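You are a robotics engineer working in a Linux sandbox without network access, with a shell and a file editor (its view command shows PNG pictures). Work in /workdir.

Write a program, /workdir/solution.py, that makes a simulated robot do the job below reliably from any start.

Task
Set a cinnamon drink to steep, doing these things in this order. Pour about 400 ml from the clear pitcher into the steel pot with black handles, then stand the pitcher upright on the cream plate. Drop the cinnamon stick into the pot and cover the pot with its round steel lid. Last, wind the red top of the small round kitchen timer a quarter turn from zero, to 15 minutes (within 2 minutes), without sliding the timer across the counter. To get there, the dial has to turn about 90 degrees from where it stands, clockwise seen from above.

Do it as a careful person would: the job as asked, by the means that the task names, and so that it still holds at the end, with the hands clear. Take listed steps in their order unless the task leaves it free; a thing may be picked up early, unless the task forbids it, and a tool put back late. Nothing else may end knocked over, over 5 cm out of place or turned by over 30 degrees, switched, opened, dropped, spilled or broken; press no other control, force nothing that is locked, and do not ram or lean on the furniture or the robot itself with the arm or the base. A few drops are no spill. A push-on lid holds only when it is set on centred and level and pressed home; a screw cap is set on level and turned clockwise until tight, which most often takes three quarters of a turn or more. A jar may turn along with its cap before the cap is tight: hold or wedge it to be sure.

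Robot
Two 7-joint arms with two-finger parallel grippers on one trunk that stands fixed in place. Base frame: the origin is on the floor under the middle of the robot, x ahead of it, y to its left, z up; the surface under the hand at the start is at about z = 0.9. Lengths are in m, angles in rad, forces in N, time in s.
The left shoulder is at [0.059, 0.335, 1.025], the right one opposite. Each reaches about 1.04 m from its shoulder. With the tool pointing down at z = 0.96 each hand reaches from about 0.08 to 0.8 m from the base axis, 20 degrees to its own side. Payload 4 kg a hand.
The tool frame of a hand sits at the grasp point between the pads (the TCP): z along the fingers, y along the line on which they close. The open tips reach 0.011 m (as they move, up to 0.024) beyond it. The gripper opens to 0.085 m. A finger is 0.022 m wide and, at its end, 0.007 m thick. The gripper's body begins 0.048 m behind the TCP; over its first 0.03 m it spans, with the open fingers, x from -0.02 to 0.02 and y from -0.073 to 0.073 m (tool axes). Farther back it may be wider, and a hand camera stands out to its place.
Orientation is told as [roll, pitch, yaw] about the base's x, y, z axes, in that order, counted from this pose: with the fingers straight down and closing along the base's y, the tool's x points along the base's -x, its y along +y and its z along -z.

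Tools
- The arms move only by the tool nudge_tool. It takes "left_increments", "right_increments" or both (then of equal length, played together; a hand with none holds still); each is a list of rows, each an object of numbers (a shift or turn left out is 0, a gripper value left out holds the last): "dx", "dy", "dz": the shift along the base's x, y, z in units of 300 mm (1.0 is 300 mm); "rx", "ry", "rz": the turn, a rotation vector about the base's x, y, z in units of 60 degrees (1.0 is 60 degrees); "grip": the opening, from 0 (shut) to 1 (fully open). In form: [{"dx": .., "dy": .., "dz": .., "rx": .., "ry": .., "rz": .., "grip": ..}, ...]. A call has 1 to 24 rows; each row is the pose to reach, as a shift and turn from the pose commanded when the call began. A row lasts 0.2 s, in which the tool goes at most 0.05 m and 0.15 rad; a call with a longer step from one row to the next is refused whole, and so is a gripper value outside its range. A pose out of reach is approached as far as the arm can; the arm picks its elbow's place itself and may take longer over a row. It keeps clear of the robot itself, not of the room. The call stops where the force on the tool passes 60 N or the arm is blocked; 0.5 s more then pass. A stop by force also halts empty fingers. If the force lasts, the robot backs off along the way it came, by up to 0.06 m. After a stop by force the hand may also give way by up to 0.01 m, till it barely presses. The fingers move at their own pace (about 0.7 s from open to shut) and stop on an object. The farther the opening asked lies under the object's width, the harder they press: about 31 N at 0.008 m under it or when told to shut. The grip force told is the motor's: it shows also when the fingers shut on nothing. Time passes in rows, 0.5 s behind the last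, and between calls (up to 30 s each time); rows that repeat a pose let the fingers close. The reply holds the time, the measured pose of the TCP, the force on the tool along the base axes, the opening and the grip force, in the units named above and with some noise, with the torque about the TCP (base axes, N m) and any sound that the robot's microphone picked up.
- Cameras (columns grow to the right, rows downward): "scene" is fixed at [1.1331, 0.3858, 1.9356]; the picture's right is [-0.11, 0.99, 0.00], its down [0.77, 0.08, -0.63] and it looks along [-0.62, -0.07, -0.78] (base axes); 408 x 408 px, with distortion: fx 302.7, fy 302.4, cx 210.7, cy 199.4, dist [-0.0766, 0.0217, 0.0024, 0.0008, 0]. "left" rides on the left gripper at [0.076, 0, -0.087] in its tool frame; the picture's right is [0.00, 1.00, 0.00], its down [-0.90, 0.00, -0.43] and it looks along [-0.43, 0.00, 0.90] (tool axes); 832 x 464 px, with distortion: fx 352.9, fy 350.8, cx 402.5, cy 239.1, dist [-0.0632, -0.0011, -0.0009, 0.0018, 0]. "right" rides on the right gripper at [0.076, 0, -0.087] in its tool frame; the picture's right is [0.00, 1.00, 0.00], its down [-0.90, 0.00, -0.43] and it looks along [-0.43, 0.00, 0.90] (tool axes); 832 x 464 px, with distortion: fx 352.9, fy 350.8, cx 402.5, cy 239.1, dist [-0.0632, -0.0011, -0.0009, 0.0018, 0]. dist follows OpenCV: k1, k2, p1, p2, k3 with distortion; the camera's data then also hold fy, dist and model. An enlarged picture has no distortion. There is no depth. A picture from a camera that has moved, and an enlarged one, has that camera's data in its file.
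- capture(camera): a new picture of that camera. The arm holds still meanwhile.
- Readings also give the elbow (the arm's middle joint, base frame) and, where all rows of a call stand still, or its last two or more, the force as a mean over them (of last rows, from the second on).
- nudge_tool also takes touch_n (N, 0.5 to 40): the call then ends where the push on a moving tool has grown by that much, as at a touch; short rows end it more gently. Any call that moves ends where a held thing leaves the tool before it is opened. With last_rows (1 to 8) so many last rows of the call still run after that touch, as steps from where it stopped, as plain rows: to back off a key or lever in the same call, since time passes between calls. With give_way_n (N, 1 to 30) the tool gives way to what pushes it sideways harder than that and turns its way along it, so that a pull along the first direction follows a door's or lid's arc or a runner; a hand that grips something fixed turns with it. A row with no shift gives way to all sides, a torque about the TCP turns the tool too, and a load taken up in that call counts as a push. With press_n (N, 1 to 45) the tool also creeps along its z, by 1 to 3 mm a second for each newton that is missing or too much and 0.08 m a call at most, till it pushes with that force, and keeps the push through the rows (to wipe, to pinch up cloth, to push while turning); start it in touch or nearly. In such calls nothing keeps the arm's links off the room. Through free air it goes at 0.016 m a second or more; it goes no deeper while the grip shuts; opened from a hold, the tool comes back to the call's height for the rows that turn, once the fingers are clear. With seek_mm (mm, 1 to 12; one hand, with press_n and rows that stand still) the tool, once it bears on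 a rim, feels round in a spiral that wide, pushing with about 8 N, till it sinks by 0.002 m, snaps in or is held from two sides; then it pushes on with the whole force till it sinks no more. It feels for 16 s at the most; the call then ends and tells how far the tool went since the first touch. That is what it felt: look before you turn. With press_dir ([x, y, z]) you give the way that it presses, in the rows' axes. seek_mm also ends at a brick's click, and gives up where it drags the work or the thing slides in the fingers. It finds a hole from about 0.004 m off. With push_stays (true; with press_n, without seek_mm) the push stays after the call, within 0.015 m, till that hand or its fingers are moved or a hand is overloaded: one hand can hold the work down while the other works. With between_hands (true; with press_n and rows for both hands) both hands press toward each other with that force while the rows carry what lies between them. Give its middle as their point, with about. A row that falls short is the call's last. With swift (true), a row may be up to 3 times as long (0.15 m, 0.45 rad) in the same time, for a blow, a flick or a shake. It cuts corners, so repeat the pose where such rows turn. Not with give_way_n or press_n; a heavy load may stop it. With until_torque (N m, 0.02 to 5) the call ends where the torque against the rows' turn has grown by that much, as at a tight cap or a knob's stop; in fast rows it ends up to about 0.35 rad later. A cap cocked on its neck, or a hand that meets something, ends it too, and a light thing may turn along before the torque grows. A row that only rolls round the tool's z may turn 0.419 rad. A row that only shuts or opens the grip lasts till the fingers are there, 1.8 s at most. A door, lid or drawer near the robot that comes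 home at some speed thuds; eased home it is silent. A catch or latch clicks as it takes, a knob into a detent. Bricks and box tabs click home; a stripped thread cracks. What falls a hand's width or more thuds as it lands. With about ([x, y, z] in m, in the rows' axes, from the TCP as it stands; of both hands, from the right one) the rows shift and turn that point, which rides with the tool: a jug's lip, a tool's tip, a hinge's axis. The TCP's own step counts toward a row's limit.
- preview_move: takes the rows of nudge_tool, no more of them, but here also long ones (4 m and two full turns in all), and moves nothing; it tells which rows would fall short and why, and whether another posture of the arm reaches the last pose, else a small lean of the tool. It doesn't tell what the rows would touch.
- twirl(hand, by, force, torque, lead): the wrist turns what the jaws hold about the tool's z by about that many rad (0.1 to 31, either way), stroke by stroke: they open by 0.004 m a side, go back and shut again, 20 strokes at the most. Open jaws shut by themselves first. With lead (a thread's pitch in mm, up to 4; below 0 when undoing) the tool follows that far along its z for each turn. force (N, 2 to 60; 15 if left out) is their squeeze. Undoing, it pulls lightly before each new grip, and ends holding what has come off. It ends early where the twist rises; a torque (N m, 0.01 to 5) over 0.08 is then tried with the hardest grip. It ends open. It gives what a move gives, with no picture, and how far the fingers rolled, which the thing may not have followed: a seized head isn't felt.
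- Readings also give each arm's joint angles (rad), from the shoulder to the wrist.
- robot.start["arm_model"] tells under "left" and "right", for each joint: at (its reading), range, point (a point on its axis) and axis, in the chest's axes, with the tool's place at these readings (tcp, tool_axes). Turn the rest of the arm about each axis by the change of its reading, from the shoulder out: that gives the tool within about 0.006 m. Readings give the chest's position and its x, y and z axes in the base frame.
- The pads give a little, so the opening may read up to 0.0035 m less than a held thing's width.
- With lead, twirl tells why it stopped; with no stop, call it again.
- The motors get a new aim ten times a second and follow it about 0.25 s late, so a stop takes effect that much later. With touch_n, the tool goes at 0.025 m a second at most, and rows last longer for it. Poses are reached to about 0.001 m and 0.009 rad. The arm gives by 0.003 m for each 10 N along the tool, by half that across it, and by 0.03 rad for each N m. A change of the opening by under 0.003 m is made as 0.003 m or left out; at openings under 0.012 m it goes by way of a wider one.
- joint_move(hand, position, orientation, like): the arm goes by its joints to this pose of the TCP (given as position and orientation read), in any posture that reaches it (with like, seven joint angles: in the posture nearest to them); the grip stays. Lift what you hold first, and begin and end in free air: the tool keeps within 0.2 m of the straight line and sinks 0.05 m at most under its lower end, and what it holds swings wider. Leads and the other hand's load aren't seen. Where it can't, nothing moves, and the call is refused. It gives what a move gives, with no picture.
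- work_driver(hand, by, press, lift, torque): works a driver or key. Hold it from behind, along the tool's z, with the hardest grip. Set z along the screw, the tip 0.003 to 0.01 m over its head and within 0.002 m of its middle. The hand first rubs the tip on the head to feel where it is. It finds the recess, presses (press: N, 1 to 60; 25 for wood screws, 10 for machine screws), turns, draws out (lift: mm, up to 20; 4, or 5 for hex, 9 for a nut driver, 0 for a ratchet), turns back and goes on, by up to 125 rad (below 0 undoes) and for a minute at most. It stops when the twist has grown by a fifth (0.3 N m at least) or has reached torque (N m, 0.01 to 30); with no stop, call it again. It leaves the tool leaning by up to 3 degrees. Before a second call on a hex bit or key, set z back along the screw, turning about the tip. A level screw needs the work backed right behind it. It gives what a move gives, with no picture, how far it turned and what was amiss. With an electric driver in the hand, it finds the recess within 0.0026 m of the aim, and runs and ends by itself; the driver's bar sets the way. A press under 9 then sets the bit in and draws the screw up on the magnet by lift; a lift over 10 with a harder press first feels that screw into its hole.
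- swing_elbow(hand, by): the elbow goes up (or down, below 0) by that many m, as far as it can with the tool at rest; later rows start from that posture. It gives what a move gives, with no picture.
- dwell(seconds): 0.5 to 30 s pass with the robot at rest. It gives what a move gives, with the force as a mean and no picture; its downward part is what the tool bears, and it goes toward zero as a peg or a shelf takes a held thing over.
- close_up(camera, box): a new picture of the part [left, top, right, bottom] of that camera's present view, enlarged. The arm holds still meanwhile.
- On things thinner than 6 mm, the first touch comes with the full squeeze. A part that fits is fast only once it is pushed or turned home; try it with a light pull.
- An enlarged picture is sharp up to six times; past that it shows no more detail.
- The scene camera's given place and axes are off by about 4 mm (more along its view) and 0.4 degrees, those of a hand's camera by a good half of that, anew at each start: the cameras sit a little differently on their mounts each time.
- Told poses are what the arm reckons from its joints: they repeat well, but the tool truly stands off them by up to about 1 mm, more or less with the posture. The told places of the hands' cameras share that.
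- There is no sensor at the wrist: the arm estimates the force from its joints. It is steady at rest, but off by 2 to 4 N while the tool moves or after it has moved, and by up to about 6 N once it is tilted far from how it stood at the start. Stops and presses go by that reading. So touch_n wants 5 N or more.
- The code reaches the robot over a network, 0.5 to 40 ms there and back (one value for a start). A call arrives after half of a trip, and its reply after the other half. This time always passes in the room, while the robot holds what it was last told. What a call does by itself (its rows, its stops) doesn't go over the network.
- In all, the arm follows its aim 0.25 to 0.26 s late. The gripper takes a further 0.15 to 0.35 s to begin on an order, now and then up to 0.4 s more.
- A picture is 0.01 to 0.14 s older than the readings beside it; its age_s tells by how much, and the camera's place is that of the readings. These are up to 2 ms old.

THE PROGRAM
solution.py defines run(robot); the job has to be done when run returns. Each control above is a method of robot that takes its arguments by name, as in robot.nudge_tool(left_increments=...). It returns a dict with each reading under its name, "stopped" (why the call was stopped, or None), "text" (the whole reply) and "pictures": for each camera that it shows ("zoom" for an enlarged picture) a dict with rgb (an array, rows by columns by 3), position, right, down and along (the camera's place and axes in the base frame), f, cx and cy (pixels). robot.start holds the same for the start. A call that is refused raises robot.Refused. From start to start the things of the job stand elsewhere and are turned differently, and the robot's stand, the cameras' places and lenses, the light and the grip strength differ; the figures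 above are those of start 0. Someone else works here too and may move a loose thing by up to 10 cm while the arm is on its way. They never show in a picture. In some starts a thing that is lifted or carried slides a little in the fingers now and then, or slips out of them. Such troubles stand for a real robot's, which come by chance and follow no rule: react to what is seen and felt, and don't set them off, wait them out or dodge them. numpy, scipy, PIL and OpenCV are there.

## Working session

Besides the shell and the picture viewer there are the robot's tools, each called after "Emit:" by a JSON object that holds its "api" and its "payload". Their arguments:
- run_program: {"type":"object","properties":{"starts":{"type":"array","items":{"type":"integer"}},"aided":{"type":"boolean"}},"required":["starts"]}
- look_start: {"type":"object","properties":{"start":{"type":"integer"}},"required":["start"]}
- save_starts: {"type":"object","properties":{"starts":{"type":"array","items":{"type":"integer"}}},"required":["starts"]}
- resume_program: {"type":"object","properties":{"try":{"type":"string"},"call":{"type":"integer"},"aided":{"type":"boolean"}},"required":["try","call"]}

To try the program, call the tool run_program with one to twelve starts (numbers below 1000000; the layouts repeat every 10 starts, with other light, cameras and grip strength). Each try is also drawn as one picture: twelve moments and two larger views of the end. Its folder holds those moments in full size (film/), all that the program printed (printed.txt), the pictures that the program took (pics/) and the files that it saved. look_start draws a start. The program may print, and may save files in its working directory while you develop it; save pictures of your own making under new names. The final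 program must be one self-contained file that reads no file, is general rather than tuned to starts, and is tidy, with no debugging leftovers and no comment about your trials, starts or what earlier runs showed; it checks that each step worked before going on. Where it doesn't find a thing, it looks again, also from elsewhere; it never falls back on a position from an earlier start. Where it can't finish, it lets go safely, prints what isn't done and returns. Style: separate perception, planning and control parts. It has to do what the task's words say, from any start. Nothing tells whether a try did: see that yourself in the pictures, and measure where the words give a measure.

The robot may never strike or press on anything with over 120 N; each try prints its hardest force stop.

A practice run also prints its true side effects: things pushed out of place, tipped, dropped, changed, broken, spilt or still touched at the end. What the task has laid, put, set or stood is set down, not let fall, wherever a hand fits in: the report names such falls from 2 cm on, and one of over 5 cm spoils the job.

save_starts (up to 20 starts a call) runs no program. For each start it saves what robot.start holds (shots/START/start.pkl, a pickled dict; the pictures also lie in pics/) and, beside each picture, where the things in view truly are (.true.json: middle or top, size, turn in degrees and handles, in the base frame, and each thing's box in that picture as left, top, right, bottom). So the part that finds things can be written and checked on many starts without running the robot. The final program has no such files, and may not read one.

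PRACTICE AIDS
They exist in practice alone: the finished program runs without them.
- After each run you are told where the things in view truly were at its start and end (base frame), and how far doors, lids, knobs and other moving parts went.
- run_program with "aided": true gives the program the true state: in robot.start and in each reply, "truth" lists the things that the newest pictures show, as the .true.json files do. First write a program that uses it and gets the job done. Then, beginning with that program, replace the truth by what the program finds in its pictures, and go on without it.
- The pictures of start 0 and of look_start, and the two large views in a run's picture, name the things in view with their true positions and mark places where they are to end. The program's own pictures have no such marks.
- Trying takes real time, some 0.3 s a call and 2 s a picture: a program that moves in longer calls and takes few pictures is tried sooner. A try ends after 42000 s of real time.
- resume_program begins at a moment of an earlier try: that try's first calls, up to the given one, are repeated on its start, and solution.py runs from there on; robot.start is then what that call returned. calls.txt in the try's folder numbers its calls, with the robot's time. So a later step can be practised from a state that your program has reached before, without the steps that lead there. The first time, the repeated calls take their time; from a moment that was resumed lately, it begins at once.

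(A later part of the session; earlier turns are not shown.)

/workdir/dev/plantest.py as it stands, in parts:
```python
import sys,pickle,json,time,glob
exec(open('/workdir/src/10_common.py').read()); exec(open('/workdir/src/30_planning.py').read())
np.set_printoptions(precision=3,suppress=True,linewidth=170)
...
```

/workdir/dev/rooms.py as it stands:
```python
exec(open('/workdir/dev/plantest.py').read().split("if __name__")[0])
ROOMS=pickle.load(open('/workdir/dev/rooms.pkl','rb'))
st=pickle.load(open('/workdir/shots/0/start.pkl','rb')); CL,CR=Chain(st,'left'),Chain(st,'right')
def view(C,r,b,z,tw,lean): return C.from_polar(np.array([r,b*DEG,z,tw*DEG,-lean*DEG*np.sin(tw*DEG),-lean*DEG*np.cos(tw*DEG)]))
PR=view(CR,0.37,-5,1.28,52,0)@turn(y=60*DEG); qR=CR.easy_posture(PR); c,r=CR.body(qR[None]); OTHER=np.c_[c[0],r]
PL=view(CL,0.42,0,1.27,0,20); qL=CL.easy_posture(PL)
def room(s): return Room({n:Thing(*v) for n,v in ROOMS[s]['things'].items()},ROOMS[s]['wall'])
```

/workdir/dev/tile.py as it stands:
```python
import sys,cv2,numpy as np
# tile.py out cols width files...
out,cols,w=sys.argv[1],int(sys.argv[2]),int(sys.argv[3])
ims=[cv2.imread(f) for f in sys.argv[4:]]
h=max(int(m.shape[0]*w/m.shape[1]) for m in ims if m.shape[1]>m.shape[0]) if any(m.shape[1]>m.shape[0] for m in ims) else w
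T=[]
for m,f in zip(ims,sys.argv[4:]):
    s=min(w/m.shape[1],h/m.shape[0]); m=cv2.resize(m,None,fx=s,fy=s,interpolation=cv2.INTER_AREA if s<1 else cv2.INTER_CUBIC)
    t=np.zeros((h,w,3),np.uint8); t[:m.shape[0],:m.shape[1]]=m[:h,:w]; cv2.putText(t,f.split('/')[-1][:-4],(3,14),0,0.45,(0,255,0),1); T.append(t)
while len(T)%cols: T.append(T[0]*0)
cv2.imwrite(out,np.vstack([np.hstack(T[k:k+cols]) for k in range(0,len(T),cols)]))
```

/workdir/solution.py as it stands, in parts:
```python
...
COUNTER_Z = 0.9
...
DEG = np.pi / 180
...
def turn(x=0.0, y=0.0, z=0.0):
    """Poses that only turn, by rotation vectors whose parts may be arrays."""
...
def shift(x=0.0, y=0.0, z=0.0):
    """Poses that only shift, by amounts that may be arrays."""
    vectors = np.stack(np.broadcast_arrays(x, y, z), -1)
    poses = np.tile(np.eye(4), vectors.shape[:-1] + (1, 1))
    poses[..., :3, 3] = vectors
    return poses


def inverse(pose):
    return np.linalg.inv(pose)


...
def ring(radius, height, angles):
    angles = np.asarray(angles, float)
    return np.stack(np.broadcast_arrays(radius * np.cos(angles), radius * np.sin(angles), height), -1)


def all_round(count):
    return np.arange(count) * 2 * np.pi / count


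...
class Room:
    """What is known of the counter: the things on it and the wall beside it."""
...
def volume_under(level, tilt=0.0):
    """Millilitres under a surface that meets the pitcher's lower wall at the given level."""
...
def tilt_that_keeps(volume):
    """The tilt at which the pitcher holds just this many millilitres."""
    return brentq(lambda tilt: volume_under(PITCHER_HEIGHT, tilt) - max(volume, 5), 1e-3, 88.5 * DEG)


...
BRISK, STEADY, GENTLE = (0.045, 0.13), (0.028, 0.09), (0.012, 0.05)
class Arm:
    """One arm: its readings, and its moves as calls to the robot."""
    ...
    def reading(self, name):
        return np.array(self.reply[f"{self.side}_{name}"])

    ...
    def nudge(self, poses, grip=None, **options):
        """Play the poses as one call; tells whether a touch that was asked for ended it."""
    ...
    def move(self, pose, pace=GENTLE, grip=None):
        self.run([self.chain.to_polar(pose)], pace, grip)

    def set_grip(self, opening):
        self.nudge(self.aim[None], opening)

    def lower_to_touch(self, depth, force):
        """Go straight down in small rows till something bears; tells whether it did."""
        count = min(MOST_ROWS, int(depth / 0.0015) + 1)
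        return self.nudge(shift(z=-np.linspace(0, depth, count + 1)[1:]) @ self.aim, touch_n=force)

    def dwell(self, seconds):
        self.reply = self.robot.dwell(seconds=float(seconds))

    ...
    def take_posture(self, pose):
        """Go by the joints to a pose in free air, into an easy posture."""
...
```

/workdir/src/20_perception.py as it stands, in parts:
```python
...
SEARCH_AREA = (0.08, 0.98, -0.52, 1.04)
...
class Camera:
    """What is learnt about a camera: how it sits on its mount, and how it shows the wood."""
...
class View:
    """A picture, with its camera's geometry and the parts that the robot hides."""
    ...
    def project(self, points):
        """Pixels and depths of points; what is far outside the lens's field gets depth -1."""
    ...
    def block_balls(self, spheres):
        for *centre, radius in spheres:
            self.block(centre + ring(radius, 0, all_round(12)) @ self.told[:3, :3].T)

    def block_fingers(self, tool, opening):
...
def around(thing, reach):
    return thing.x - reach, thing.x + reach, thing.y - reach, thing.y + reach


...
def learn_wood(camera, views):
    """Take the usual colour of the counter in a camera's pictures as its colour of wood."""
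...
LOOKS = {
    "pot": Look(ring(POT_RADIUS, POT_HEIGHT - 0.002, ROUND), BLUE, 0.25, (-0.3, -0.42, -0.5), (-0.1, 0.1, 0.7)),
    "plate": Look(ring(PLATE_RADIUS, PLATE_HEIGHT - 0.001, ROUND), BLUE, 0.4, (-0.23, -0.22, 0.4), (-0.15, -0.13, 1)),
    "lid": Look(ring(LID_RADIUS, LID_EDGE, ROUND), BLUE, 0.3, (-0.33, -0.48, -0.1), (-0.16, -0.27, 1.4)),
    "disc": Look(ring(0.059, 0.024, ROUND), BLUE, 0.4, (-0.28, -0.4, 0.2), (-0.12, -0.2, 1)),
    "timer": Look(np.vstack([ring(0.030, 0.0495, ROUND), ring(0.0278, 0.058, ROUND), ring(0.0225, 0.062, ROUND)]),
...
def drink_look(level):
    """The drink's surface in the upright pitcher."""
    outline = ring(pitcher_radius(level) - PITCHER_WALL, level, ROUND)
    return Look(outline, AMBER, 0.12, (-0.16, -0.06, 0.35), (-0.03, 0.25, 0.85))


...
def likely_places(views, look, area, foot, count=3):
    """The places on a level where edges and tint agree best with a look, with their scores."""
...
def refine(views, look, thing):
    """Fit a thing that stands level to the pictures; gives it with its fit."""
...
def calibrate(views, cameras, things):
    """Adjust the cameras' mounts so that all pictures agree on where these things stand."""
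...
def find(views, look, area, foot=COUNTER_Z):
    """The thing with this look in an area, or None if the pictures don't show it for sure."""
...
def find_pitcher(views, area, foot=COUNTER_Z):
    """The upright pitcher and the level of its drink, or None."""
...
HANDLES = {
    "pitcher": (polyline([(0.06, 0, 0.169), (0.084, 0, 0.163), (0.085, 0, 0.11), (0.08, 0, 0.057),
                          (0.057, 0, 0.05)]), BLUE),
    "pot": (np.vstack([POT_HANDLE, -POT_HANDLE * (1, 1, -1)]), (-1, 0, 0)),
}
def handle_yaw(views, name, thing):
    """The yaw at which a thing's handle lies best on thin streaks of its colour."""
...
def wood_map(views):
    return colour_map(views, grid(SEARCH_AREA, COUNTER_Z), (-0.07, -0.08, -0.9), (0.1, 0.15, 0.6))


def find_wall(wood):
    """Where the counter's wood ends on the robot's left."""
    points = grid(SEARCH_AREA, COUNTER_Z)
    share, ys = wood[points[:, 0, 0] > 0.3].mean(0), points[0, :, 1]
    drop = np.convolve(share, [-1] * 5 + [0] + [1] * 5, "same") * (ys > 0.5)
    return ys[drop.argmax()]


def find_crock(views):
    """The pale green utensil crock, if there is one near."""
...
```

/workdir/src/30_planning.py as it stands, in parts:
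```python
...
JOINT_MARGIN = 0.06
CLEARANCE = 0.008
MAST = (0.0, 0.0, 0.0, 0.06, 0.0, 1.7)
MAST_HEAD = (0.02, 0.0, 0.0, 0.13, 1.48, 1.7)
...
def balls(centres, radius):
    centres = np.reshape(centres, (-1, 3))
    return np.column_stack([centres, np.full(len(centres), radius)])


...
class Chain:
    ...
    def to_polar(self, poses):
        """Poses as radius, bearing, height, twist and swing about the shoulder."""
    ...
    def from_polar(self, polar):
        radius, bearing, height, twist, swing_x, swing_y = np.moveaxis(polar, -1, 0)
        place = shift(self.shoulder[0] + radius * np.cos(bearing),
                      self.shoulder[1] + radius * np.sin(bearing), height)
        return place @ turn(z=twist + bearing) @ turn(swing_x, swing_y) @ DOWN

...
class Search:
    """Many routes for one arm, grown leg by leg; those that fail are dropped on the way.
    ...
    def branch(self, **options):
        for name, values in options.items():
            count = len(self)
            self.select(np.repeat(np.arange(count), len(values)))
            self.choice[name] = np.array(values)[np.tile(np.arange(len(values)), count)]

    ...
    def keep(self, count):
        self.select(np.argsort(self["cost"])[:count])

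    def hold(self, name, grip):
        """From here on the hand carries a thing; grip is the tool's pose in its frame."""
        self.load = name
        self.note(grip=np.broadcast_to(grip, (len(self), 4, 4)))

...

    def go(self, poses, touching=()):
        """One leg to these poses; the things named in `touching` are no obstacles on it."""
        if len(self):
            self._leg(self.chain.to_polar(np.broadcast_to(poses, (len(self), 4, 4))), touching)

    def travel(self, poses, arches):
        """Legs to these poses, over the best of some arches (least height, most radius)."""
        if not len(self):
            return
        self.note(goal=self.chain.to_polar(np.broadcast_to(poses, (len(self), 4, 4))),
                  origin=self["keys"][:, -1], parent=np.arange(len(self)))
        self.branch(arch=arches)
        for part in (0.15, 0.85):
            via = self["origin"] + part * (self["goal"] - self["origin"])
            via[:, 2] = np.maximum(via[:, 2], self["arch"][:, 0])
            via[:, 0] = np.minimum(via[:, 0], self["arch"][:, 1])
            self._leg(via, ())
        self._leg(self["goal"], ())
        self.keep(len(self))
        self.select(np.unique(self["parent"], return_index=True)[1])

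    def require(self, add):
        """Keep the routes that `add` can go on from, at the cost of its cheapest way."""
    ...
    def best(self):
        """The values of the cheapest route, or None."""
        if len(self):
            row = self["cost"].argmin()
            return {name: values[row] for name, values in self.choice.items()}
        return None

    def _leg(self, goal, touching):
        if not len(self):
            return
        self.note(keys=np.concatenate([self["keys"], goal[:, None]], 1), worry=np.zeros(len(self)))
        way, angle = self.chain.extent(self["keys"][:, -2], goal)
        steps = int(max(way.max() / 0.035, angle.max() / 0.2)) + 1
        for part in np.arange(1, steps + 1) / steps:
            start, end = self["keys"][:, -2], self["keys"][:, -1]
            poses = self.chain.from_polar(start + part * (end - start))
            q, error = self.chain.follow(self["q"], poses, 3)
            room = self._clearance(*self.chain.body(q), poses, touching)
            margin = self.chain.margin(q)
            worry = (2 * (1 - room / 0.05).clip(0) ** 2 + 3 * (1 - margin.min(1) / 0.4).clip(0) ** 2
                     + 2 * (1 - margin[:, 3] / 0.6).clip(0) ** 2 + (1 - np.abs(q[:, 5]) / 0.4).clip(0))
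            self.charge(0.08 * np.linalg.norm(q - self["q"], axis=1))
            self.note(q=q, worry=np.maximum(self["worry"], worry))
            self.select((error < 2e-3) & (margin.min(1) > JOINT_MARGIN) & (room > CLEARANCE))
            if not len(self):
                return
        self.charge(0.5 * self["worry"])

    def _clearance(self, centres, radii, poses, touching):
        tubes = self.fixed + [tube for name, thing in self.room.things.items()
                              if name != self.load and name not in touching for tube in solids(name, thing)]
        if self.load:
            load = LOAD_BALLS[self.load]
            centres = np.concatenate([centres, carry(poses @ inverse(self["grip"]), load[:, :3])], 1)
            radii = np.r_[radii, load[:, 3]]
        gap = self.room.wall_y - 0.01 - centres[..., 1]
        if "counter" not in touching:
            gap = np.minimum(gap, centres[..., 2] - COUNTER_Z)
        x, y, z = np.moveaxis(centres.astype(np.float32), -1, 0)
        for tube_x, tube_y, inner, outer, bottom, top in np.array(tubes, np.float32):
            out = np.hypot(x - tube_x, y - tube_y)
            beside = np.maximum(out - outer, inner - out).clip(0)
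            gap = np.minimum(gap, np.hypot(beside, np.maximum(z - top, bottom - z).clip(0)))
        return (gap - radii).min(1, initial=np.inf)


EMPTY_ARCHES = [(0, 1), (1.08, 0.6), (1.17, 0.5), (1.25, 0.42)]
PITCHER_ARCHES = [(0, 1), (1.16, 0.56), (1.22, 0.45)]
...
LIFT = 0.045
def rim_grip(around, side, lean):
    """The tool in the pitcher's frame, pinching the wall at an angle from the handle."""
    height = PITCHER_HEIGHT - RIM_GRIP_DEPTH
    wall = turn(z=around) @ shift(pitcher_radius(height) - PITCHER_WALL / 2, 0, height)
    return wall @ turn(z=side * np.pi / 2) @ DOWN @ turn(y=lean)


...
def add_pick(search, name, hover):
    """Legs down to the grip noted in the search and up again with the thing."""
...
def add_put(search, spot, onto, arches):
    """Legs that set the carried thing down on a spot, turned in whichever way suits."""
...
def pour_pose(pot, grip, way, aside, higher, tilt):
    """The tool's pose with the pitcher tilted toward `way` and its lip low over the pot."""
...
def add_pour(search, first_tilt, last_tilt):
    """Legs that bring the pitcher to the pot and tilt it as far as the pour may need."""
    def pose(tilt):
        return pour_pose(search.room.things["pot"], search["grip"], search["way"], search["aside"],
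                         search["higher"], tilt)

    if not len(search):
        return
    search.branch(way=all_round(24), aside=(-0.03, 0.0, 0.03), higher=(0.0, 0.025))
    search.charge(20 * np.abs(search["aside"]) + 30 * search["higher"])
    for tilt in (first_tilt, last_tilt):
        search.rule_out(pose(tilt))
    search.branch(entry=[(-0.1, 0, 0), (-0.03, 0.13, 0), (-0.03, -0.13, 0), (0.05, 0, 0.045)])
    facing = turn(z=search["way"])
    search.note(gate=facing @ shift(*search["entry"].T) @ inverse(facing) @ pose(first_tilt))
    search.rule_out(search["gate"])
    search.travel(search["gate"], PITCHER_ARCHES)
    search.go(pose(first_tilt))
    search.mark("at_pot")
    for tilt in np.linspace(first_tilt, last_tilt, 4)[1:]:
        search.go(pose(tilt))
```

```bash
cd /workdir; python3 - <<'E'
s=open('src/30_planning.py').read()
s=s.replace('''    def go(self, poses, touching=()):
        """One leg to these poses; the things named in `touching` are no obstacles on it."""
        if len(self):
            self._leg(self.chain.to_polar(np.broadcast_to(poses, (len(self), 4, 4))), touching)
''','''    def go(self, poses, touching=(), comfort=COMFORT):
        """One leg to these poses; the things named in `touching` are no obstacles on it."""
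        if len(self):
            self._leg(self.chain.to_polar(np.broadcast_to(poses, (len(self), 4, 4))), touching, comfort)
''')
s=s.replace("def _leg(self, goal, touching):","def _leg(self, goal, touching=(), comfort=COMFORT):").replace("self._leg(via, ())","self._leg(via)").replace('self._leg(self["goal"], ())','self._leg(self["goal"])')
s=s.replace("(1 - room / 0.05)","(1 - room / comfort)").replace("CLEARANCE = 0.008\n","CLEARANCE, COMFORT = 0.008, 0.05\n")
s=s.replace("    search.go(pose(first_tilt))\n","    search.go(pose(first_tilt), comfort=0.025)\n").replace("        search.go(pose(tilt))\n","        search.go(pose(tilt), comfort=0.02)\n")
s=s.replace("self.room.wall_y - 0.01 -","self.room.wall_y - 0.015 -")
s+='''def lookout(chain, radius, bearing, height, twist, lean):
    """A tool pose over the counter, leaning away from the shoulder; angles in degrees."""
    swing = -lean * DEG * np.array([np.sin(twist * DEG), np.cos(twist * DEG)])
    return chain.from_polar(np.array([radius, bearing * DEG, height, twist * DEG, *swing]))


LOOKOUTS = {
    "right": [(0.45, 45, 1.27, 45, 15), (0.45, 25, 1.27, 0, 28), (0.45, 12, 1.27, -75, 12)],
    "left": [(0.45, 30, 1.28, 0, 40), (0.45, 27, 1.27, -70, 22), (0.42, -35, 1.27, 0, 25),
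             (0.42, -10, 1.27, 75, 12)]}


def rest_pose(chain, side):
    """Where an arm waits, out of the other's way and with its camera on the counter."""
    if side == "right":
        return lookout(chain, 0.37, -5, 1.28, 52, 0) @ turn(y=62 * DEG)
    return lookout(chain, 0.42, 25, 1.28, 0, 30)


'''
open('src/30_planning.py','w').write(s)
E
cat > src/50_job.py <<'E'
# ======================================================================================
# The job
# ======================================================================================

class Eyes:
    """Takes pictures and makes views of them."""

    def __init__(self, robot, arms):
        self.robot, self.arms = robot, arms
        self.cameras = {"left": Camera((0.002, 0.005)), "right": Camera((0.002, 0.005)),
                        "scene": Camera((0.004, 0.007))}
        self.latest = {}
        self.first = [self._view(name, robot.start["pictures"][name]) for name in arms]

    def _view(self, name, picture, hiding=()):
        view = View(picture, self.cameras[name])
        for side, arm in self.arms.items():
            if side == name:
                view.block_fingers(arm.pose, arm.opening)
            else:
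                view.block_balls(arm.balls())
        view.block_balls(hiding)
        return view

    def take(self, name, hiding=()):
        self.latest[name] = self._view(name, self.robot.capture(camera=name)["pictures"][name], hiding)
        return self.latest[name]

    def enlarge(self, name, centre, radius, hiding=()):
        """An enlarged view of a ball, by a camera that has not moved since its latest picture."""
        whole = self.latest[name]
        pixels, depths = whole.project(centre + ring(radius, 0, all_round(12)) @ whole.told[:3, :3].T)
        low, high = pixels.min(0).clip(0), np.minimum(pixels.max(0), whole.size - 1)
        if depths.max() < 0 or (high - low).min() < 12:
            return whole
        reply = self.robot.close_up(camera=name, box=[int(edge) for edge in (*low, *high)])
        return self._view(name, reply["pictures"]["zoom"], hiding)


class Job:
    def __init__(self, robot):
        self.arms = {side: Arm(robot, side) for side in ("left", "right")}
        self.left, self.right = self.arms.values()
        self.eyes = Eyes(robot, self.arms)
        self.room = Room(wall_y=0.85)
        self.level = None

    def other(self, arm):
        return self.right if arm is self.left else self.left

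    def search(self, arm):
        return Search(arm.chain, arm.q, arm.aim, self.room, self.other(arm).balls())

    def travel(self, arm, pose):
        search = self.search(arm)
        search.travel(pose, EMPTY_ARCHES)
        route = search.best()
        if route:
            arm.run(route["keys"][1:])
        return bool(route)

    def survey(self):
        for arm in (self.right, self.left):
            if arm.aim[2, 3] < 1.2:
                arm.move(shift(z=1.22 - arm.aim[2, 3]) @ arm.aim, BRISK)
        self.right.take_posture(lookout(self.right.chain, 0.42, 10, 1.28, 0, 25))
        self.left.take_posture(lookout(self.left.chain, *LOOKOUTS["left"][0]))
        views = list(self.eyes.first)
        for arm in (self.right, self.left):
            for place in LOOKOUTS[arm.side]:
                if self.travel(arm, lookout(arm.chain, *place)):
                    views.append(self.eyes.take(arm.side))
            if arm is self.right:
                self.travel(arm, rest_pose(arm.chain, arm.side))
                views += [self.eyes.take("right"), self.eyes.take("scene")]
        cameras = list(self.eyes.cameras.values())
        for camera in cameras:
            learn_wood(camera, [view for view in views if view.camera is camera])
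        rough = {name: likely_places(views, LOOKS[name], SEARCH_AREA, COUNTER_Z, 1)[0]
                 for name in ("plate", "lid", "disc", "timer", "stick")}
        calibrate(views, cameras, {name: thing for name, (score, thing) in rough.items() if score > 0.3})
        things = {name: find(views, look, SEARCH_AREA) for name, look in LOOKS.items()}
        calibrate(views, cameras, {name: thing for name, thing in things.items() if thing})
        things = {name: refine(views, LOOKS[name], thing)[0] for name, thing in things.items() if thing}
        things["pitcher"], self.level = find_pitcher(views, SEARCH_AREA)
        for name in HANDLES:
            things[name].yaw = handle_yaw(views, name, things[name])
        things["crock"] = find_crock(views)
        self.room = Room(things, find_wall(wood_map(views)))


E
cat > dev/hook.py <<'E'
import pickle, sys, time
LOG=[]; TAG=['start']; TRUTH={}
class Proxy:
    def __init__(s,r): s._r=r; s.start=r.start; s.Refused=r.Refused; s.note(r.start)
    def note(s,rep):
        for t in rep.get('truth') or []: TRUTH[t['name']]=dict(t,clock=rep.get('clock'))
    def __getattr__(s,k):
        f=getattr(s._r,k)
        def g(**kw):
            rep=f(**kw); s.note(rep)
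            if rep.get('stopped') or 'sound' in rep['text'].lower() or 'thud' in rep['text'].lower() or 'out of reach' in rep['text']:
                print('   !!',k,rep.get('stopped'),[l for l in rep['text'].split('\n') if any(w in l.lower() for w in('sound','thud','click','reach'))])
            return rep
        return g
_ov=Eyes._view
def _lv(self,name,picture,hiding=()):
    LOG.append(dict(tag=TAG[0],cam=name,pic=picture,hiding=np.array(hiding),truth=dict(TRUTH),clock=max(a.reply['clock'] for a in self.arms.values()),
        arms={s:(a.q,a.pose,a.opening) for s,a in self.arms.items()},cams={n:(c.offsets.copy(),c.wood.copy()) for n,c in self.cameras.items()}))
    return _ov(self,name,picture,hiding)
Eyes._view=_lv
def tag(t): TAG[0]=t
NAMES=dict(pitcher='plastic pitcher',pot='steel pot',plate='plastic plate',stick='cinnamon stick',lid='steel pot lid',timer='kitchen timer',dial='dial')
def tr(n):
    t=TRUTH.get(NAMES[n]); return t and (t['centre'],t.get('yaw',t.get('now')),t.get('tilt'),t.get('foot_top_z'))
def devrun(robot,body):
    sys.stdout=open('log.txt','w',buffering=1); np.set_printoptions(precision=4,suppress=True,linewidth=200,legacy='1.25')
    try: body(Proxy(robot))
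    except Exception:
        import traceback; traceback.print_exc(file=sys.stdout)
    pickle.dump(dict(start=robot.start,log=LOG),open('log.pkl','wb'))
E
cat > dev/x_pour.py <<'E'
def body(robot):
    J=Job(robot); J.survey(); L=J.left; E=J.eyes; R=J.room
    print(R,J.level)
    seed=int(robot.start['pictures']['scene']['f']*1000)
    lean=LEAN
    V0=volume_under(J.level); t0=tilt_that_keeps(V0)-10*DEG; t1=tilt_that_keeps(V0-400)+5*DEG
    def plan():
        S=J.search(L); S.branch(around=np.r_[-130:-39:15,40:131:15]*DEG,side=(-1,1),lean=[lean])
        S.note(grip=rim_grip(S['around'],S['side'],S['lean'])); add_pick(S,'pitcher',0.07)
        p=R.things['plate']; S.require(lambda a:add_put(a,(p.x,p.y,0.904),'plate',PITCHER_ARCHES))
        S.keep(16); add_pour(S,t0,t1); return S.best()
    for k in range(3):
        b=plan(); print('plan',b['cost'],b['around']/DEG,b['side'],b['way']/DEG,b['aside'],b['higher'],b['entry'])
        L.run(b['keys'][1:b['over']],grip=0.03); tag('hover'); v=E.take('left'); old=R.things['pitcher']
        th=find([v],drink_look(J.level),around(old,0.2)); print('hover',th,old,tr('pitcher'))
        th.yaw=handle_yaw([v],'pitcher',th); R.things['pitcher']=th
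        if np.linalg.norm(th.xy-old.xy)<0.01: break
    G=th.pose@b['grip']; L.move(shift(z=0.07)@G); L.move(G); tag('before'); E.take('left'); L.set_grip(0); print('closed',L.opening,L.reading('grip_force'),L.reading('contact_force'))
    tag('closed'); E.take('left')
    up=shift(z=LIFT)@G; L.move(up)
    def shots(t,full=True):
        tag(t); L.dwell(1.5); c=(L.aim@inverse(b['grip'])@shift(z=0.1))[:3,3]
        E.take('left')
        if full: E.enlarge('scene',c,0.14); E.enlarge('right',c,0.14)
        print(t,L.reply['clock'],'op',L.opening,'F',L.reading('contact_force'),'T',L.reading('ft_torque'),'tooltilt %.1f'%(np.arccos((L.pose@inverse(b['grip']))[2,2])/DEG),tr('pitcher'))
    shots('up0')
    for k,want in enumerate((300,400)):
        S=J.search(L); S.hold('pitcher',b['grip']); add_pour(S,t0,t1); r=S.best(); print('pour',r['cost'],r['way']/DEG,r['aside'],r['higher'],r['entry'])
        L.run(r['keys'][1:r['at_pot']],STEADY); shots('pot%d'%k); print(L.q)
        pp=lambda t:pour_pose(R.things['pot'],b['grip'],r['way'],r['aside'],r['higher'],t)
        te=tilt_that_keeps(V0-want)
        L.nudge(pp(np.linspace(t0,t0+8*DEG,9)[1:])); L.nudge(pp(np.linspace(t0+8*DEG,te,25)[1:])); L.dwell(2); shots('tilt%d'%k)
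        L.nudge(pp(np.linspace(te,t0,13)[1:])); L.run(r['keys'][:r['at_pot']][::-1],STEADY); shots('up%d'%(k+1))
    S=J.search(L); S.hold('pitcher',b['grip']); p=R.things['plate']; add_put(S,(p.x,p.y,0.904),'plate',PITCHER_ARCHES); r=S.best()
    L.run(r['keys'][1:r['over_spot']],STEADY); shots('plate'); L.move(shift(z=0.012)@r['put']); print(L.lower_to_touch(0.025,7),L.pose[2,3]-r['put'][2,3],L.reading('contact_force'))
    shots('down',False); L.set_grip(0.03); shots('open',False); L.move(shift(z=0.07)@L.aim); shots('clear')
def run(robot): devrun(robot,body)
E
cat > mk.sh <<'E'
#!/bin/bash
# mk.sh [dev file] [extra line]: builds solution.py
cd /workdir
if [ -z "$1" ]; then cat src/*.py > solution.py; else (cat src/*.py dev/hook.py; echo "$2"; cat dev/$1.py) > solution.py; fi
python3 -m py_compile solution.py
E
chmod +x mk.sh; ./mk.sh x_pour "LEAN=24*DEG"
```

```text
(no output)
```

Emit:
{"api": "run_program", "payload": {"starts": [9,8,6], "aided": true}}

```text
start 9: the program ran to its end; ended at 160 s after 89 calls; force stops 0; side effects: spilled 6 ml or g; something was spilt; picture: runs/015_start9/film.png
truly, at the start (base frame, m): plastic pitcher middle [0.413, 0.39, 1.0], turned -86.0 degrees; steel pot middle [0.525, 0.843, 0.954], turned 11.0 degrees; plastic plate middle [0.607, 0.311, 0.909], turned 94.0 degrees; cinnamon stick middle [0.395, 0.155, 0.905], turned 97.0 degrees; steel pot lid middle [0.672, 0.05, 0.919], turned 65.0 degrees; dial middle [0.35, 0.016, 0.948], turned to 0.0 degrees (shut 0.0, open 355.0); kitchen timer middle [0.35, 0.016, 0.917], turned 27.0 degrees
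truly, at the end (base frame, m): plastic pitcher middle [0.627, 0.327, 1.005], turned -127.0 degrees; steel pot middle [0.525, 0.843, 0.954], turned 11.0 degrees; plastic plate middle [0.607, 0.311, 0.909], turned 94.0 degrees; cinnamon stick middle [0.395, 0.155, 0.905], turned 97.0 degrees; steel pot lid middle [0.672, 0.05, 0.919], turned 65.0 degrees; dial middle [0.35, 0.016, 0.948], turned to 0.0 degrees (shut 0.0, open 355.0); kitchen timer middle [0.35, 0.016, 0.917], turned 27.0 degrees; pitcher lid middle [0.82, 0.538, 0.912], turned -90.0 degrees
truly, parts that move: dial turns from 0 (shut) to 355 (open) degrees: 0 at the start, 0 to 0 on the way, 0 at the end

start 8: the program ran to its end; ended at 189 s after 97 calls; force stops 0; side effects: spilled 11 ml or g; something was spilt; picture: runs/015_start8/film.png
truly, at the start (base frame, m): plastic pitcher middle [0.319, 0.21, 1.0], turned -81.0 degrees; steel pot middle [0.601, 0.777, 0.954], turned 139.0 degrees; plastic plate middle [0.538, 0.271, 0.909], turned -179.0 degrees; cinnamon stick middle [0.566, 0.053, 0.905], turned -128.0 degrees; steel pot lid middle [0.548, -0.245, 0.919], turned 15.0 degrees; dial middle [0.361, -0.206, 0.948], turned to 0.0 degrees (shut 0.0, open 355.0); kitchen timer middle [0.361, -0.206, 0.917], turned 170.0 degrees
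truly, at the end (base frame, m): plastic pitcher middle [0.56, 0.275, 1.006], turned -121.0 degrees; steel pot middle [0.604, 0.787, 0.954], turned 146.0 degrees; plastic plate middle [0.538, 0.271, 0.909], turned -179.0 degrees; cinnamon stick middle [0.566, 0.053, 0.905], turned -128.0 degrees; steel pot lid middle [0.548, -0.245, 0.919], turned 15.0 degrees; dial middle [0.361, -0.206, 0.948], turned to 0.0 degrees (shut 0.0, open 355.0); kitchen timer middle [0.361, -0.206, 0.917], turned 170.0 degrees; pitcher lid middle [0.788, 0.38, 0.912], turned -90.0 degrees
truly, parts that move: dial turns from 0 (shut) to 355 (open) degrees: 0 at the start, 0 to 0 on the way, 0 at the end

start 6: the program ran to its end; ended at 189 s after 89 calls; force stops 0; side effects: none; picture: runs/015_start6/film.png
truly, at the start (base frame, m): plastic pitcher middle [0.349, 0.115, 1.0], turned -2.0 degrees; steel pot middle [0.547, 0.451, 0.954], turned 98.0 degrees; plastic plate middle [0.58, 0.152, 0.909], turned 100.0 degrees; cinnamon stick middle [0.29, -0.01, 0.905], turned 156.0 degrees; steel pot lid middle [0.666, -0.17, 0.919], turned 2.0 degrees; dial middle [0.323, -0.162, 0.948], turned to 0.0 degrees (shut 0.0, open 355.0); kitchen timer middle [0.323, -0.162, 0.917], turned -52.0 degrees
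truly, at the end (base frame, m): plastic pitcher middle [0.571, 0.147, 1.005], turned 6.0 degrees; steel pot middle [0.547, 0.451, 0.954], turned 98.0 degrees; plastic plate middle [0.58, 0.152, 0.909], turned 100.0 degrees; cinnamon stick middle [0.29, -0.01, 0.905], turned 156.0 degrees; steel pot lid middle [0.666, -0.17, 0.919], turned 2.0 degrees; dial middle [0.323, -0.162, 0.948], turned to 0.0 degrees (shut 0.0, open 355.0); kitchen timer middle [0.323, -0.162, 0.917], turned -52.0 degrees; pitcher lid middle [0.82, 0.29, 0.912], turned -90.0 degrees
truly, parts that move: dial turns from 0 (shut) to 355 (open) degrees: 0 at the start, 0 to 0 on the way, 0 at the end
```

```bash
cd /workdir; for s in 9 8 6; do echo == $s; tail -n +2 runs/015_start$s/log.txt | cut -c1-220; done; python3 dev/tile.py pics/t.png 5 400 $(ls runs/015_start9/pics/*.png | tail -n +14 | head -25)
```

```text
== 9
plan 1.7440312547937291 -115.0 1 135.0 0.0 0.0 [-0.03  0.13  0.  ]
hover Thing(x=0.41482697349489617, y=0.3703340675992092, z=0.9, yaw=-3.4031514953854802e-12) Thing(x=0.41349733509334224, y=0.3712135292916841, z=0.9, yaw=1.4660765716752369) ([0.413, 0.39, 1.0], -86.0, 0, [0.9, 1.1])
closed 0.0091 24.7 [-0.8  3.3  1.1]
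up0 72.5 op 0.0076 F [  0.2  -0.2 -12. ] T [-0.27 -0.59  0.1 ] tooltilt 0.0 ([0.422, 0.391, 1.044], -89.0, 3, [0.939, 1.149])
pour 0.560988880325191 135.0 0.0 0.0 [-0.03  0.13  0.  ]
pot0 82.3 op 0.0076 F [ -3.4  -0.6 -12.5] T [ 0.22 -0.22  0.05] tooltilt 47.2 ([0.649, 0.746, 1.045], -113.0, 47, [0.916, 1.173])
[-0.853  0.66   0.244  0.997 -1.047  1.311  0.244]
tilt0 94.4 op 0.0099 F [ -2.4  -0.8 -10.3] T [0.22 0.47 0.32] tooltilt 67.0 ([0.651, 0.752, 1.051], -121.0, 61, [0.933, 1.169])
up1 107.0 op 0.0068 F [ 0.8  1.7 -9.7] T [-0.43 -0.39  0.01] tooltilt 0.2 ([0.422, 0.393, 1.035], -91.0, 3, [0.93, 1.139])
pour 0.5582432375740881 135.0 0.0 0.0 [-0.03  0.13  0.  ]
pot1 116.7 op 0.008 F [ -2.2  -0.3 -10. ] T [-0.02  0.13  0.21] tooltilt 47.3 ([0.653, 0.753, 1.037], -118.0, 40, [0.914, 1.16])
[-0.86   0.663  0.23   0.988 -1.037  1.314  0.234]
tilt1 128.8 op 0.008 F [-2.4 -2.3 -9.8] T [0.38 0.54 0.46] tooltilt 69.8 ([0.658, 0.748, 1.049], -123.0, 62, [0.937, 1.161])
up2 141.5 op 0.0065 F [-0.5 -0.7 -9.4] T [-0.29 -0.47  0.13] tooltilt 0.1 ([0.423, 0.394, 1.028], -94.0, 4, [0.922, 1.134])
plate 147.4 op 0.0065 F [-0.1  1.1 -9.5] T [-0.54 -0.35  0.03] tooltilt 0.2 ([0.624, 0.327, 1.021], -121.0, 4, [0.915, 1.127])
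   !! nudge_tool stopped in row 6 (left hand): the force on the tool changed by as much as was asked; the commanded pose now lies on the row's line, as far along as the tool got []
True 0.021200000000000108 [-1.5  1.  -7.8]
down 152.3 op 0.0065 F [-0.1  1.8 -7.2] T [-0.77 -0.16 -0.02] tooltilt 0.3 ([0.623, 0.328, 1.008], -121.0, 3, [0.903, 1.113])
open 155.7 op 0.03 F [-0.4  0.1 -0.1] T [-0.03 -0.15  0.1 ] tooltilt 0.2 ([0.627, 0.327, 1.005], -127.0, 0, [0.905, 1.105])
clear 160.1 op 0.03 F [-0.6  0.2 -1.2] T [ 0.01 -0.06  0.18] tooltilt 0.2 ([0.627, 0.327, 1.005], -127.0, 0, [0.905, 1.105])
== 8
plan 3.543265219931517 85.0 1 135.0 0.03 0.025 [-0.03  0.13  0.  ]
hover Thing(x=0.322333646086127, y=0.19376329337617323, z=0.9, yaw=1.1020133259558682e-12) Thing(x=0.32212482642860846, y=0.1931708260965775, z=0.9, yaw=1.5707963267948963) ([0.319, 0.21, 1.0], -81.0, 0, [0.9, 1.1])
closed 0.0093 35.6 [-0.1  0.2  4.3]
up0 89.3 op 0.0072 F [-3.8 -0.8 -8. ] T [-0.49 -0.37 -0.01] tooltilt 0.3 ([0.329, 0.208, 1.042], -86.0, 5, [0.936, 1.149])
pour 2.1794461954422197 135.0 0.03 0.025 [-0.03  0.13  0.  ]
pot0 102.3 op 0.0072 F [-2.4 -0.8 -7.4] T [0.19 0.26 0.07] tooltilt 47.6 ([0.687, 0.66, 1.064], -45.0, 49, [0.94, 1.189])
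[-1.016  0.613 -0.438  1.056 -0.552  1.011 -0.077]
tilt0 115.0 op 0.0081 F [-2.6 -2.3  4. ] T [ 0.5  -0.07  0.19] tooltilt 67.0 ([0.693, 0.659, 1.06], -50.0, 66, [0.948, 1.172])
up1 130.7 op 0.0067 F [-3.   0.7 -6.7] T [-0.46 -0.37  0.02] tooltilt 0.3 ([0.332, 0.209, 1.038], -86.0, 6, [0.932, 1.145])
pour 2.177035776051904 135.0 0.03 0.025 [-0.03  0.13  0.  ]
pot1 143.5 op 0.0067 F [-5.7 -0.1 -5.1] T [ 0.11 -0.08 -0.05] tooltilt 47.7 ([0.691, 0.66, 1.06], -46.0, 49, [0.935, 1.186])
[-1.009  0.611 -0.417  1.061 -0.574  1.009 -0.058]
tilt1 155.6 op 0.0067 F [-4.3  0.8  5.3] T [ 0.14  0.08 -0.12] tooltilt 69.9 ([0.7, 0.654, 1.06], -48.0, 71, [0.954, 1.165])
up2 170.6 op 0.0067 F [-1.8 -0.5 -4.3] T [-0.29 -0.1   0.18] tooltilt 0.1 ([0.334, 0.209, 1.037], -86.0, 7, [0.929, 1.144])
plate 176.4 op 0.0067 F [-1.7 -1.4 -4.5] T [-0.07  0.01  0.23] tooltilt 0.3 ([0.556, 0.279, 1.03], -115.0, 7, [0.923, 1.137])
   !! nudge_tool stopped in row 4 (left hand): the force on the tool changed by as much as was asked; the commanded pose now lies on the row's line, as far along as the tool got []
True 0.014100000000000001 [-2.5  0.5 -2.6]
down 180.9 op 0.0067 F [-3.4  0.2 -3.4] T [-0.27 -0.15 -0.02] tooltilt 0.2 ([0.556, 0.28, 1.009], -115.0, 7, [0.902, 1.117])
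open 184.8 op 0.0304 F [-1.4 -1.2  3.4] T [ 0.14 -0.12  0.  ] tooltilt 0.2 ([0.56, 0.275, 1.006], -121.0, 1, [0.904, 1.108])
clear 189.1 op 0.0304 F [-2.1 -0.4  0.3] T [-0.01 -0.36 -0.05] tooltilt 0.2 ([0.56, 0.275, 1.006], -121.0, 1, [0.904, 1.108])
== 6
plan 2.1317362700901765 85.0 1 135.0 0.0 0.0 [-0.1  0.   0. ]
hover Thing(x=0.36728679470638126, y=0.11346583445330059, z=0.9, yaw=4.2032831124466974e-13) Thing(x=0.36868273816840835, y=0.11409049471719122, z=0.9, yaw=2.9845130209103035) ([0.349, 0.115, 1.0], -2.0, 0, [0.9, 1.1])
closed 0.0085 37.2 [ 1.1  1.3 -1.1]
up0 94.1 op 0.008 F [  2.7  -0.7 -12.4] T [-0.45  0.36  0.1 ] tooltilt 0.2 ([0.349, 0.109, 1.044], -1.0, 1, [0.941, 1.146])
pour 0.8970607023786069 135.0 0.0 0.0 [-0.1  0.   0. ]
pot0 106.1 op 0.008 F [  0.7  -1.3 -13.2] T [ 0.28 -0.12  0.  ] tooltilt 47.2 ([0.646, 0.325, 1.054], 44.0, 48, [0.943, 1.165])
[-0.517  0.168 -0.339  1.761 -0.674  0.476 -0.278]
tilt0 118.3 op 0.0095 F [  0.1  -2.3 -10. ] T [0.37 0.26 0.13] tooltilt 66.8 ([0.646, 0.331, 1.059], 43.0, 62, [0.955, 1.162])
up1 132.0 op 0.0075 F [  2.2  -1.5 -11.9] T [-0.3   0.06  0.13] tooltilt 0.1 ([0.352, 0.11, 1.042], -2.0, 3, [0.937, 1.146])
pour 0.8986777844098163 135.0 0.0 0.0 [-0.1  0.   0. ]
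pot1 143.6 op 0.0075 F [  2.8  -2.2 -11.2] T [0.59 0.3  0.13] tooltilt 47.1 ([0.649, 0.326, 1.052], 45.0, 48, [0.939, 1.166])
[-0.557  0.173 -0.387  1.758 -0.656  0.469 -0.29 ]
tilt1 155.8 op 0.0092 F [ 1.6 -2.3 -9.9] T [0.48 0.32 0.06] tooltilt 69.9 ([0.649, 0.333, 1.059], 44.0, 65, [0.956, 1.162])
up2 169.0 op 0.0073 F [-1.4  0.4 -8.6] T [-0.54 -0.12  0.03] tooltilt 0.4 ([0.354, 0.109, 1.041], -3.0, 4, [0.935, 1.146])
plate 175.9 op 0.0073 F [ 1.7  0.3 -7.7] T [-0.46  0.23 -0.02] tooltilt 0.1 ([0.568, 0.146, 1.034], 11.0, 4, [0.928, 1.14])
   !! nudge_tool stopped in row 8 (left hand): the force on the tool changed by as much as was asked; the commanded pose now lies on the row's line, as far along as the tool got []
True 0.007300000000000084 [-0.2 -1.6 -6.9]
down 181.2 op 0.0073 F [-0.2 -1.6 -8.4] T [-0.21  0.01 -0.01] tooltilt 0.3 ([0.568, 0.145, 1.007], 11.0, 4, [0.901, 1.112])
open 184.5 op 0.0295 F [-0.1  1.6 -1.4] T [-0.3  -0.18 -0.18] tooltilt 0.0 ([0.571, 0.147, 1.005], 6.0, 0, [0.905, 1.105])
clear 188.9 op 0.0295 F [ 0.9 -1.6 -1.5] T [0.16 0.2  0.04] tooltilt 0.0 ([0.571, 0.147, 1.005], 6.0, 0, [0.905, 1.105])
```

View /workdir/pics/t.png

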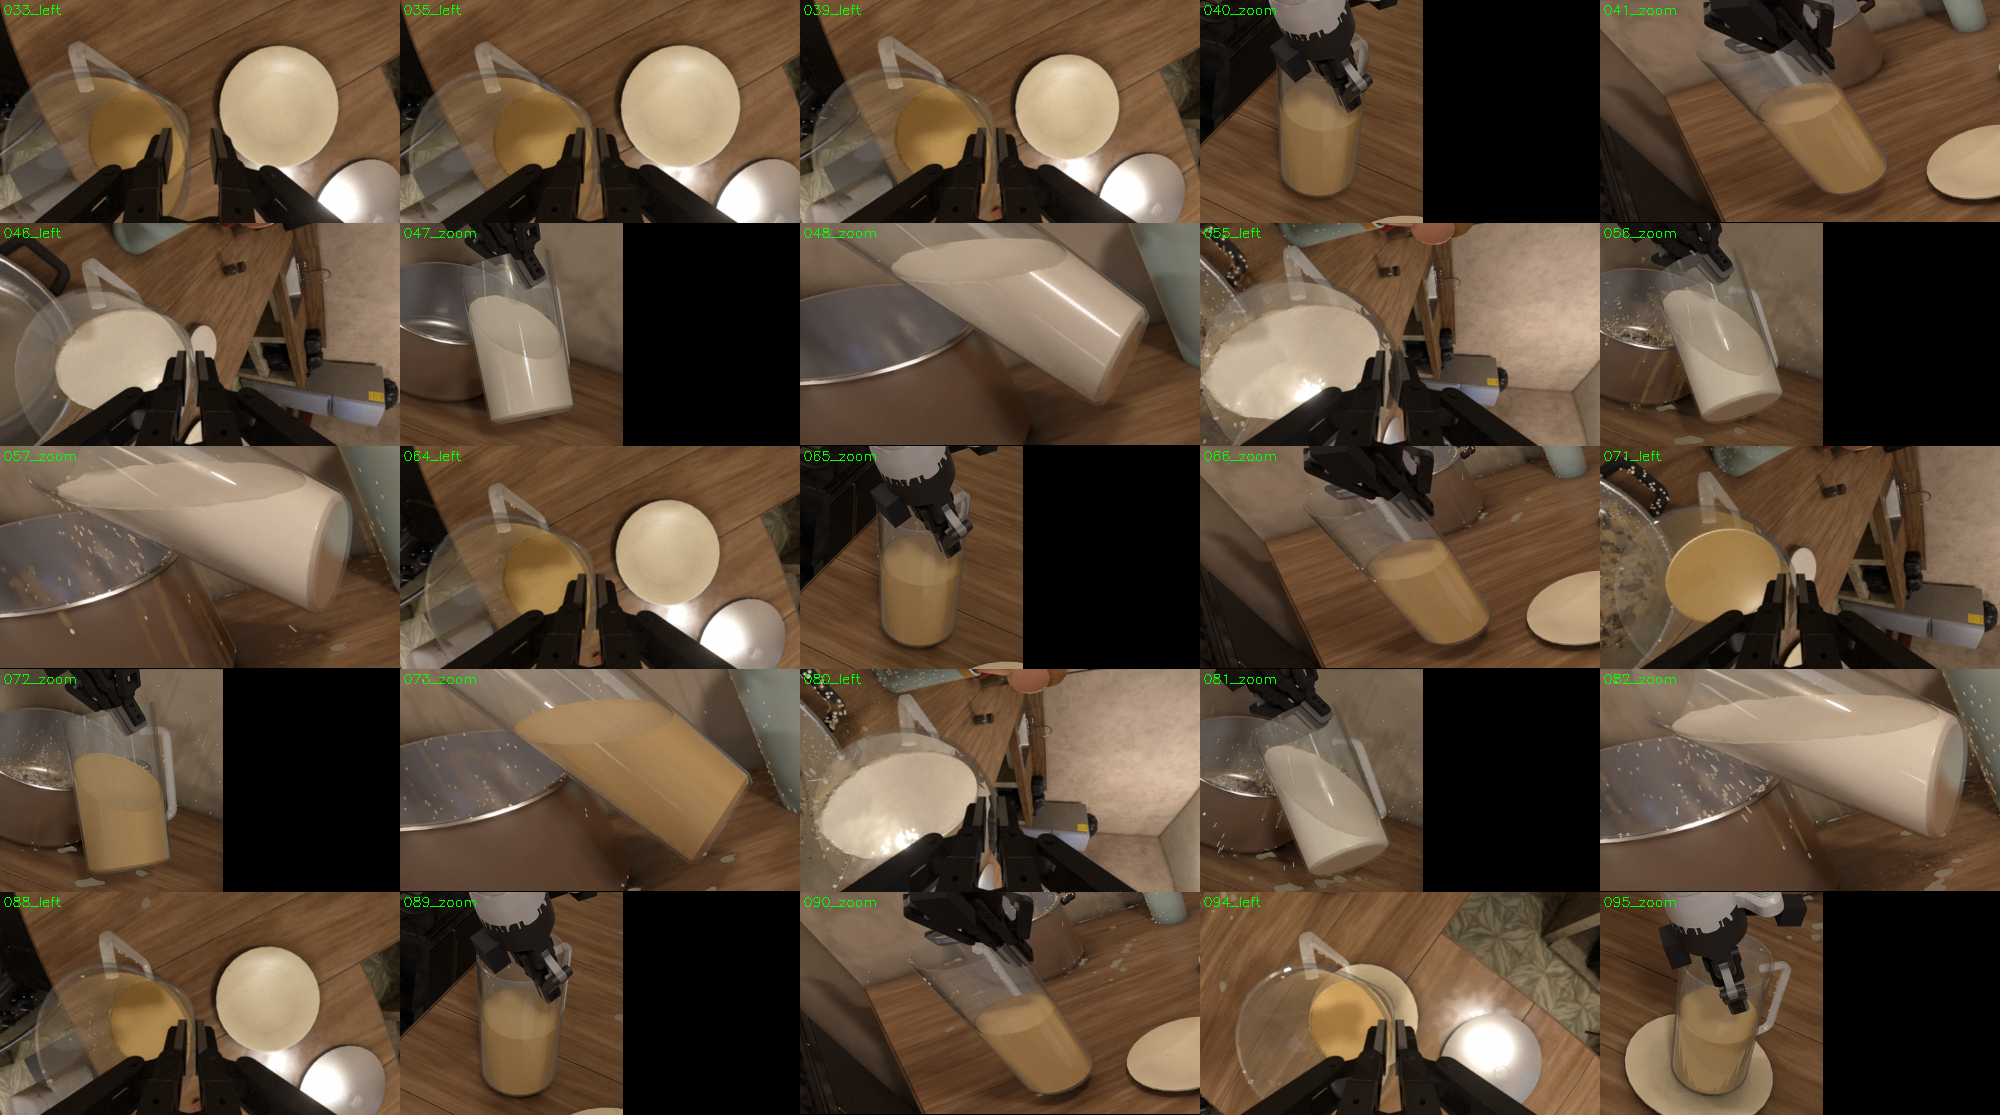

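```bash
cd /workdir; ls -l --time-style=full-iso runs/015_start9/ runs/015_start6 runs/015_start8| awk '{print $7,$9}' | cut -c1-8,19-; ls -l --time-style=full-iso solution.py | awk '{print $7}'; sed -n 30,60p runs/015_start9/calls.txt | cut -c1-120; python3 dev/tile.py pics/t.png 2 832 runs/015_start9/pics/05[57]*.png runs/015_start8/pics/06[0-9]*zoom.png $(ls runs/015_start6/pics/*.png | sed -n '22p;24p')
```

```text
 
 
00:00:00 calls.txt
03:50:48 film
00:00:00 film.png
03:48:24 log.pkl
03:48:24 log.txt
03:48:24 pics
02:42:59 printed.txt
02:42:59 solution.py
 
 
 
00:00:00 calls.txt
03:55:48 film
00:00:00 film.png
03:53:32 log.pkl
03:53:32 log.txt
03:53:32 pics
02:42:59 printed.txt
02:42:59 solution.py
 
 
 
00:00:00 calls.txt
03:44:42 film
00:00:00 film.png
03:42:02 log.pkl
03:42:02 log.txt
03:42:02 pics
02:42:59 printed.txt
02:42:58 solution.py
02:42:24.119567130
30 72.5 s capture
31 72.5 s close_up
32 72.6 s close_up
33 77.4 s nudge_tool
34 80.3 s nudge_tool
35 82.3 s dwell
36 82.4 s capture
37 82.4 s close_up
38 82.4 s close_up
39 84.6 s nudge_tool
40 89.9 s nudge_tool
41 92.4 s dwell
42 94.4 s dwell
43 94.5 s capture
44 94.5 s close_up
45 94.5 s close_up
46 97.5 s nudge_tool
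47 102.9 s nudge_tool
48 105.0 s nudge_tool
49 107.0 s dwell
50 107.0 s capture
51 107.1 s close_up
52 107.1 s close_up
53 112.6 s nudge_tool
54 114.7 s nudge_tool
55 116.7 s dwell
56 116.7 s capture
57 116.8 s close_up
58 116.8 s close_up
59 118.9 s nudge_tool
60 124.3 s nudge_tool
```

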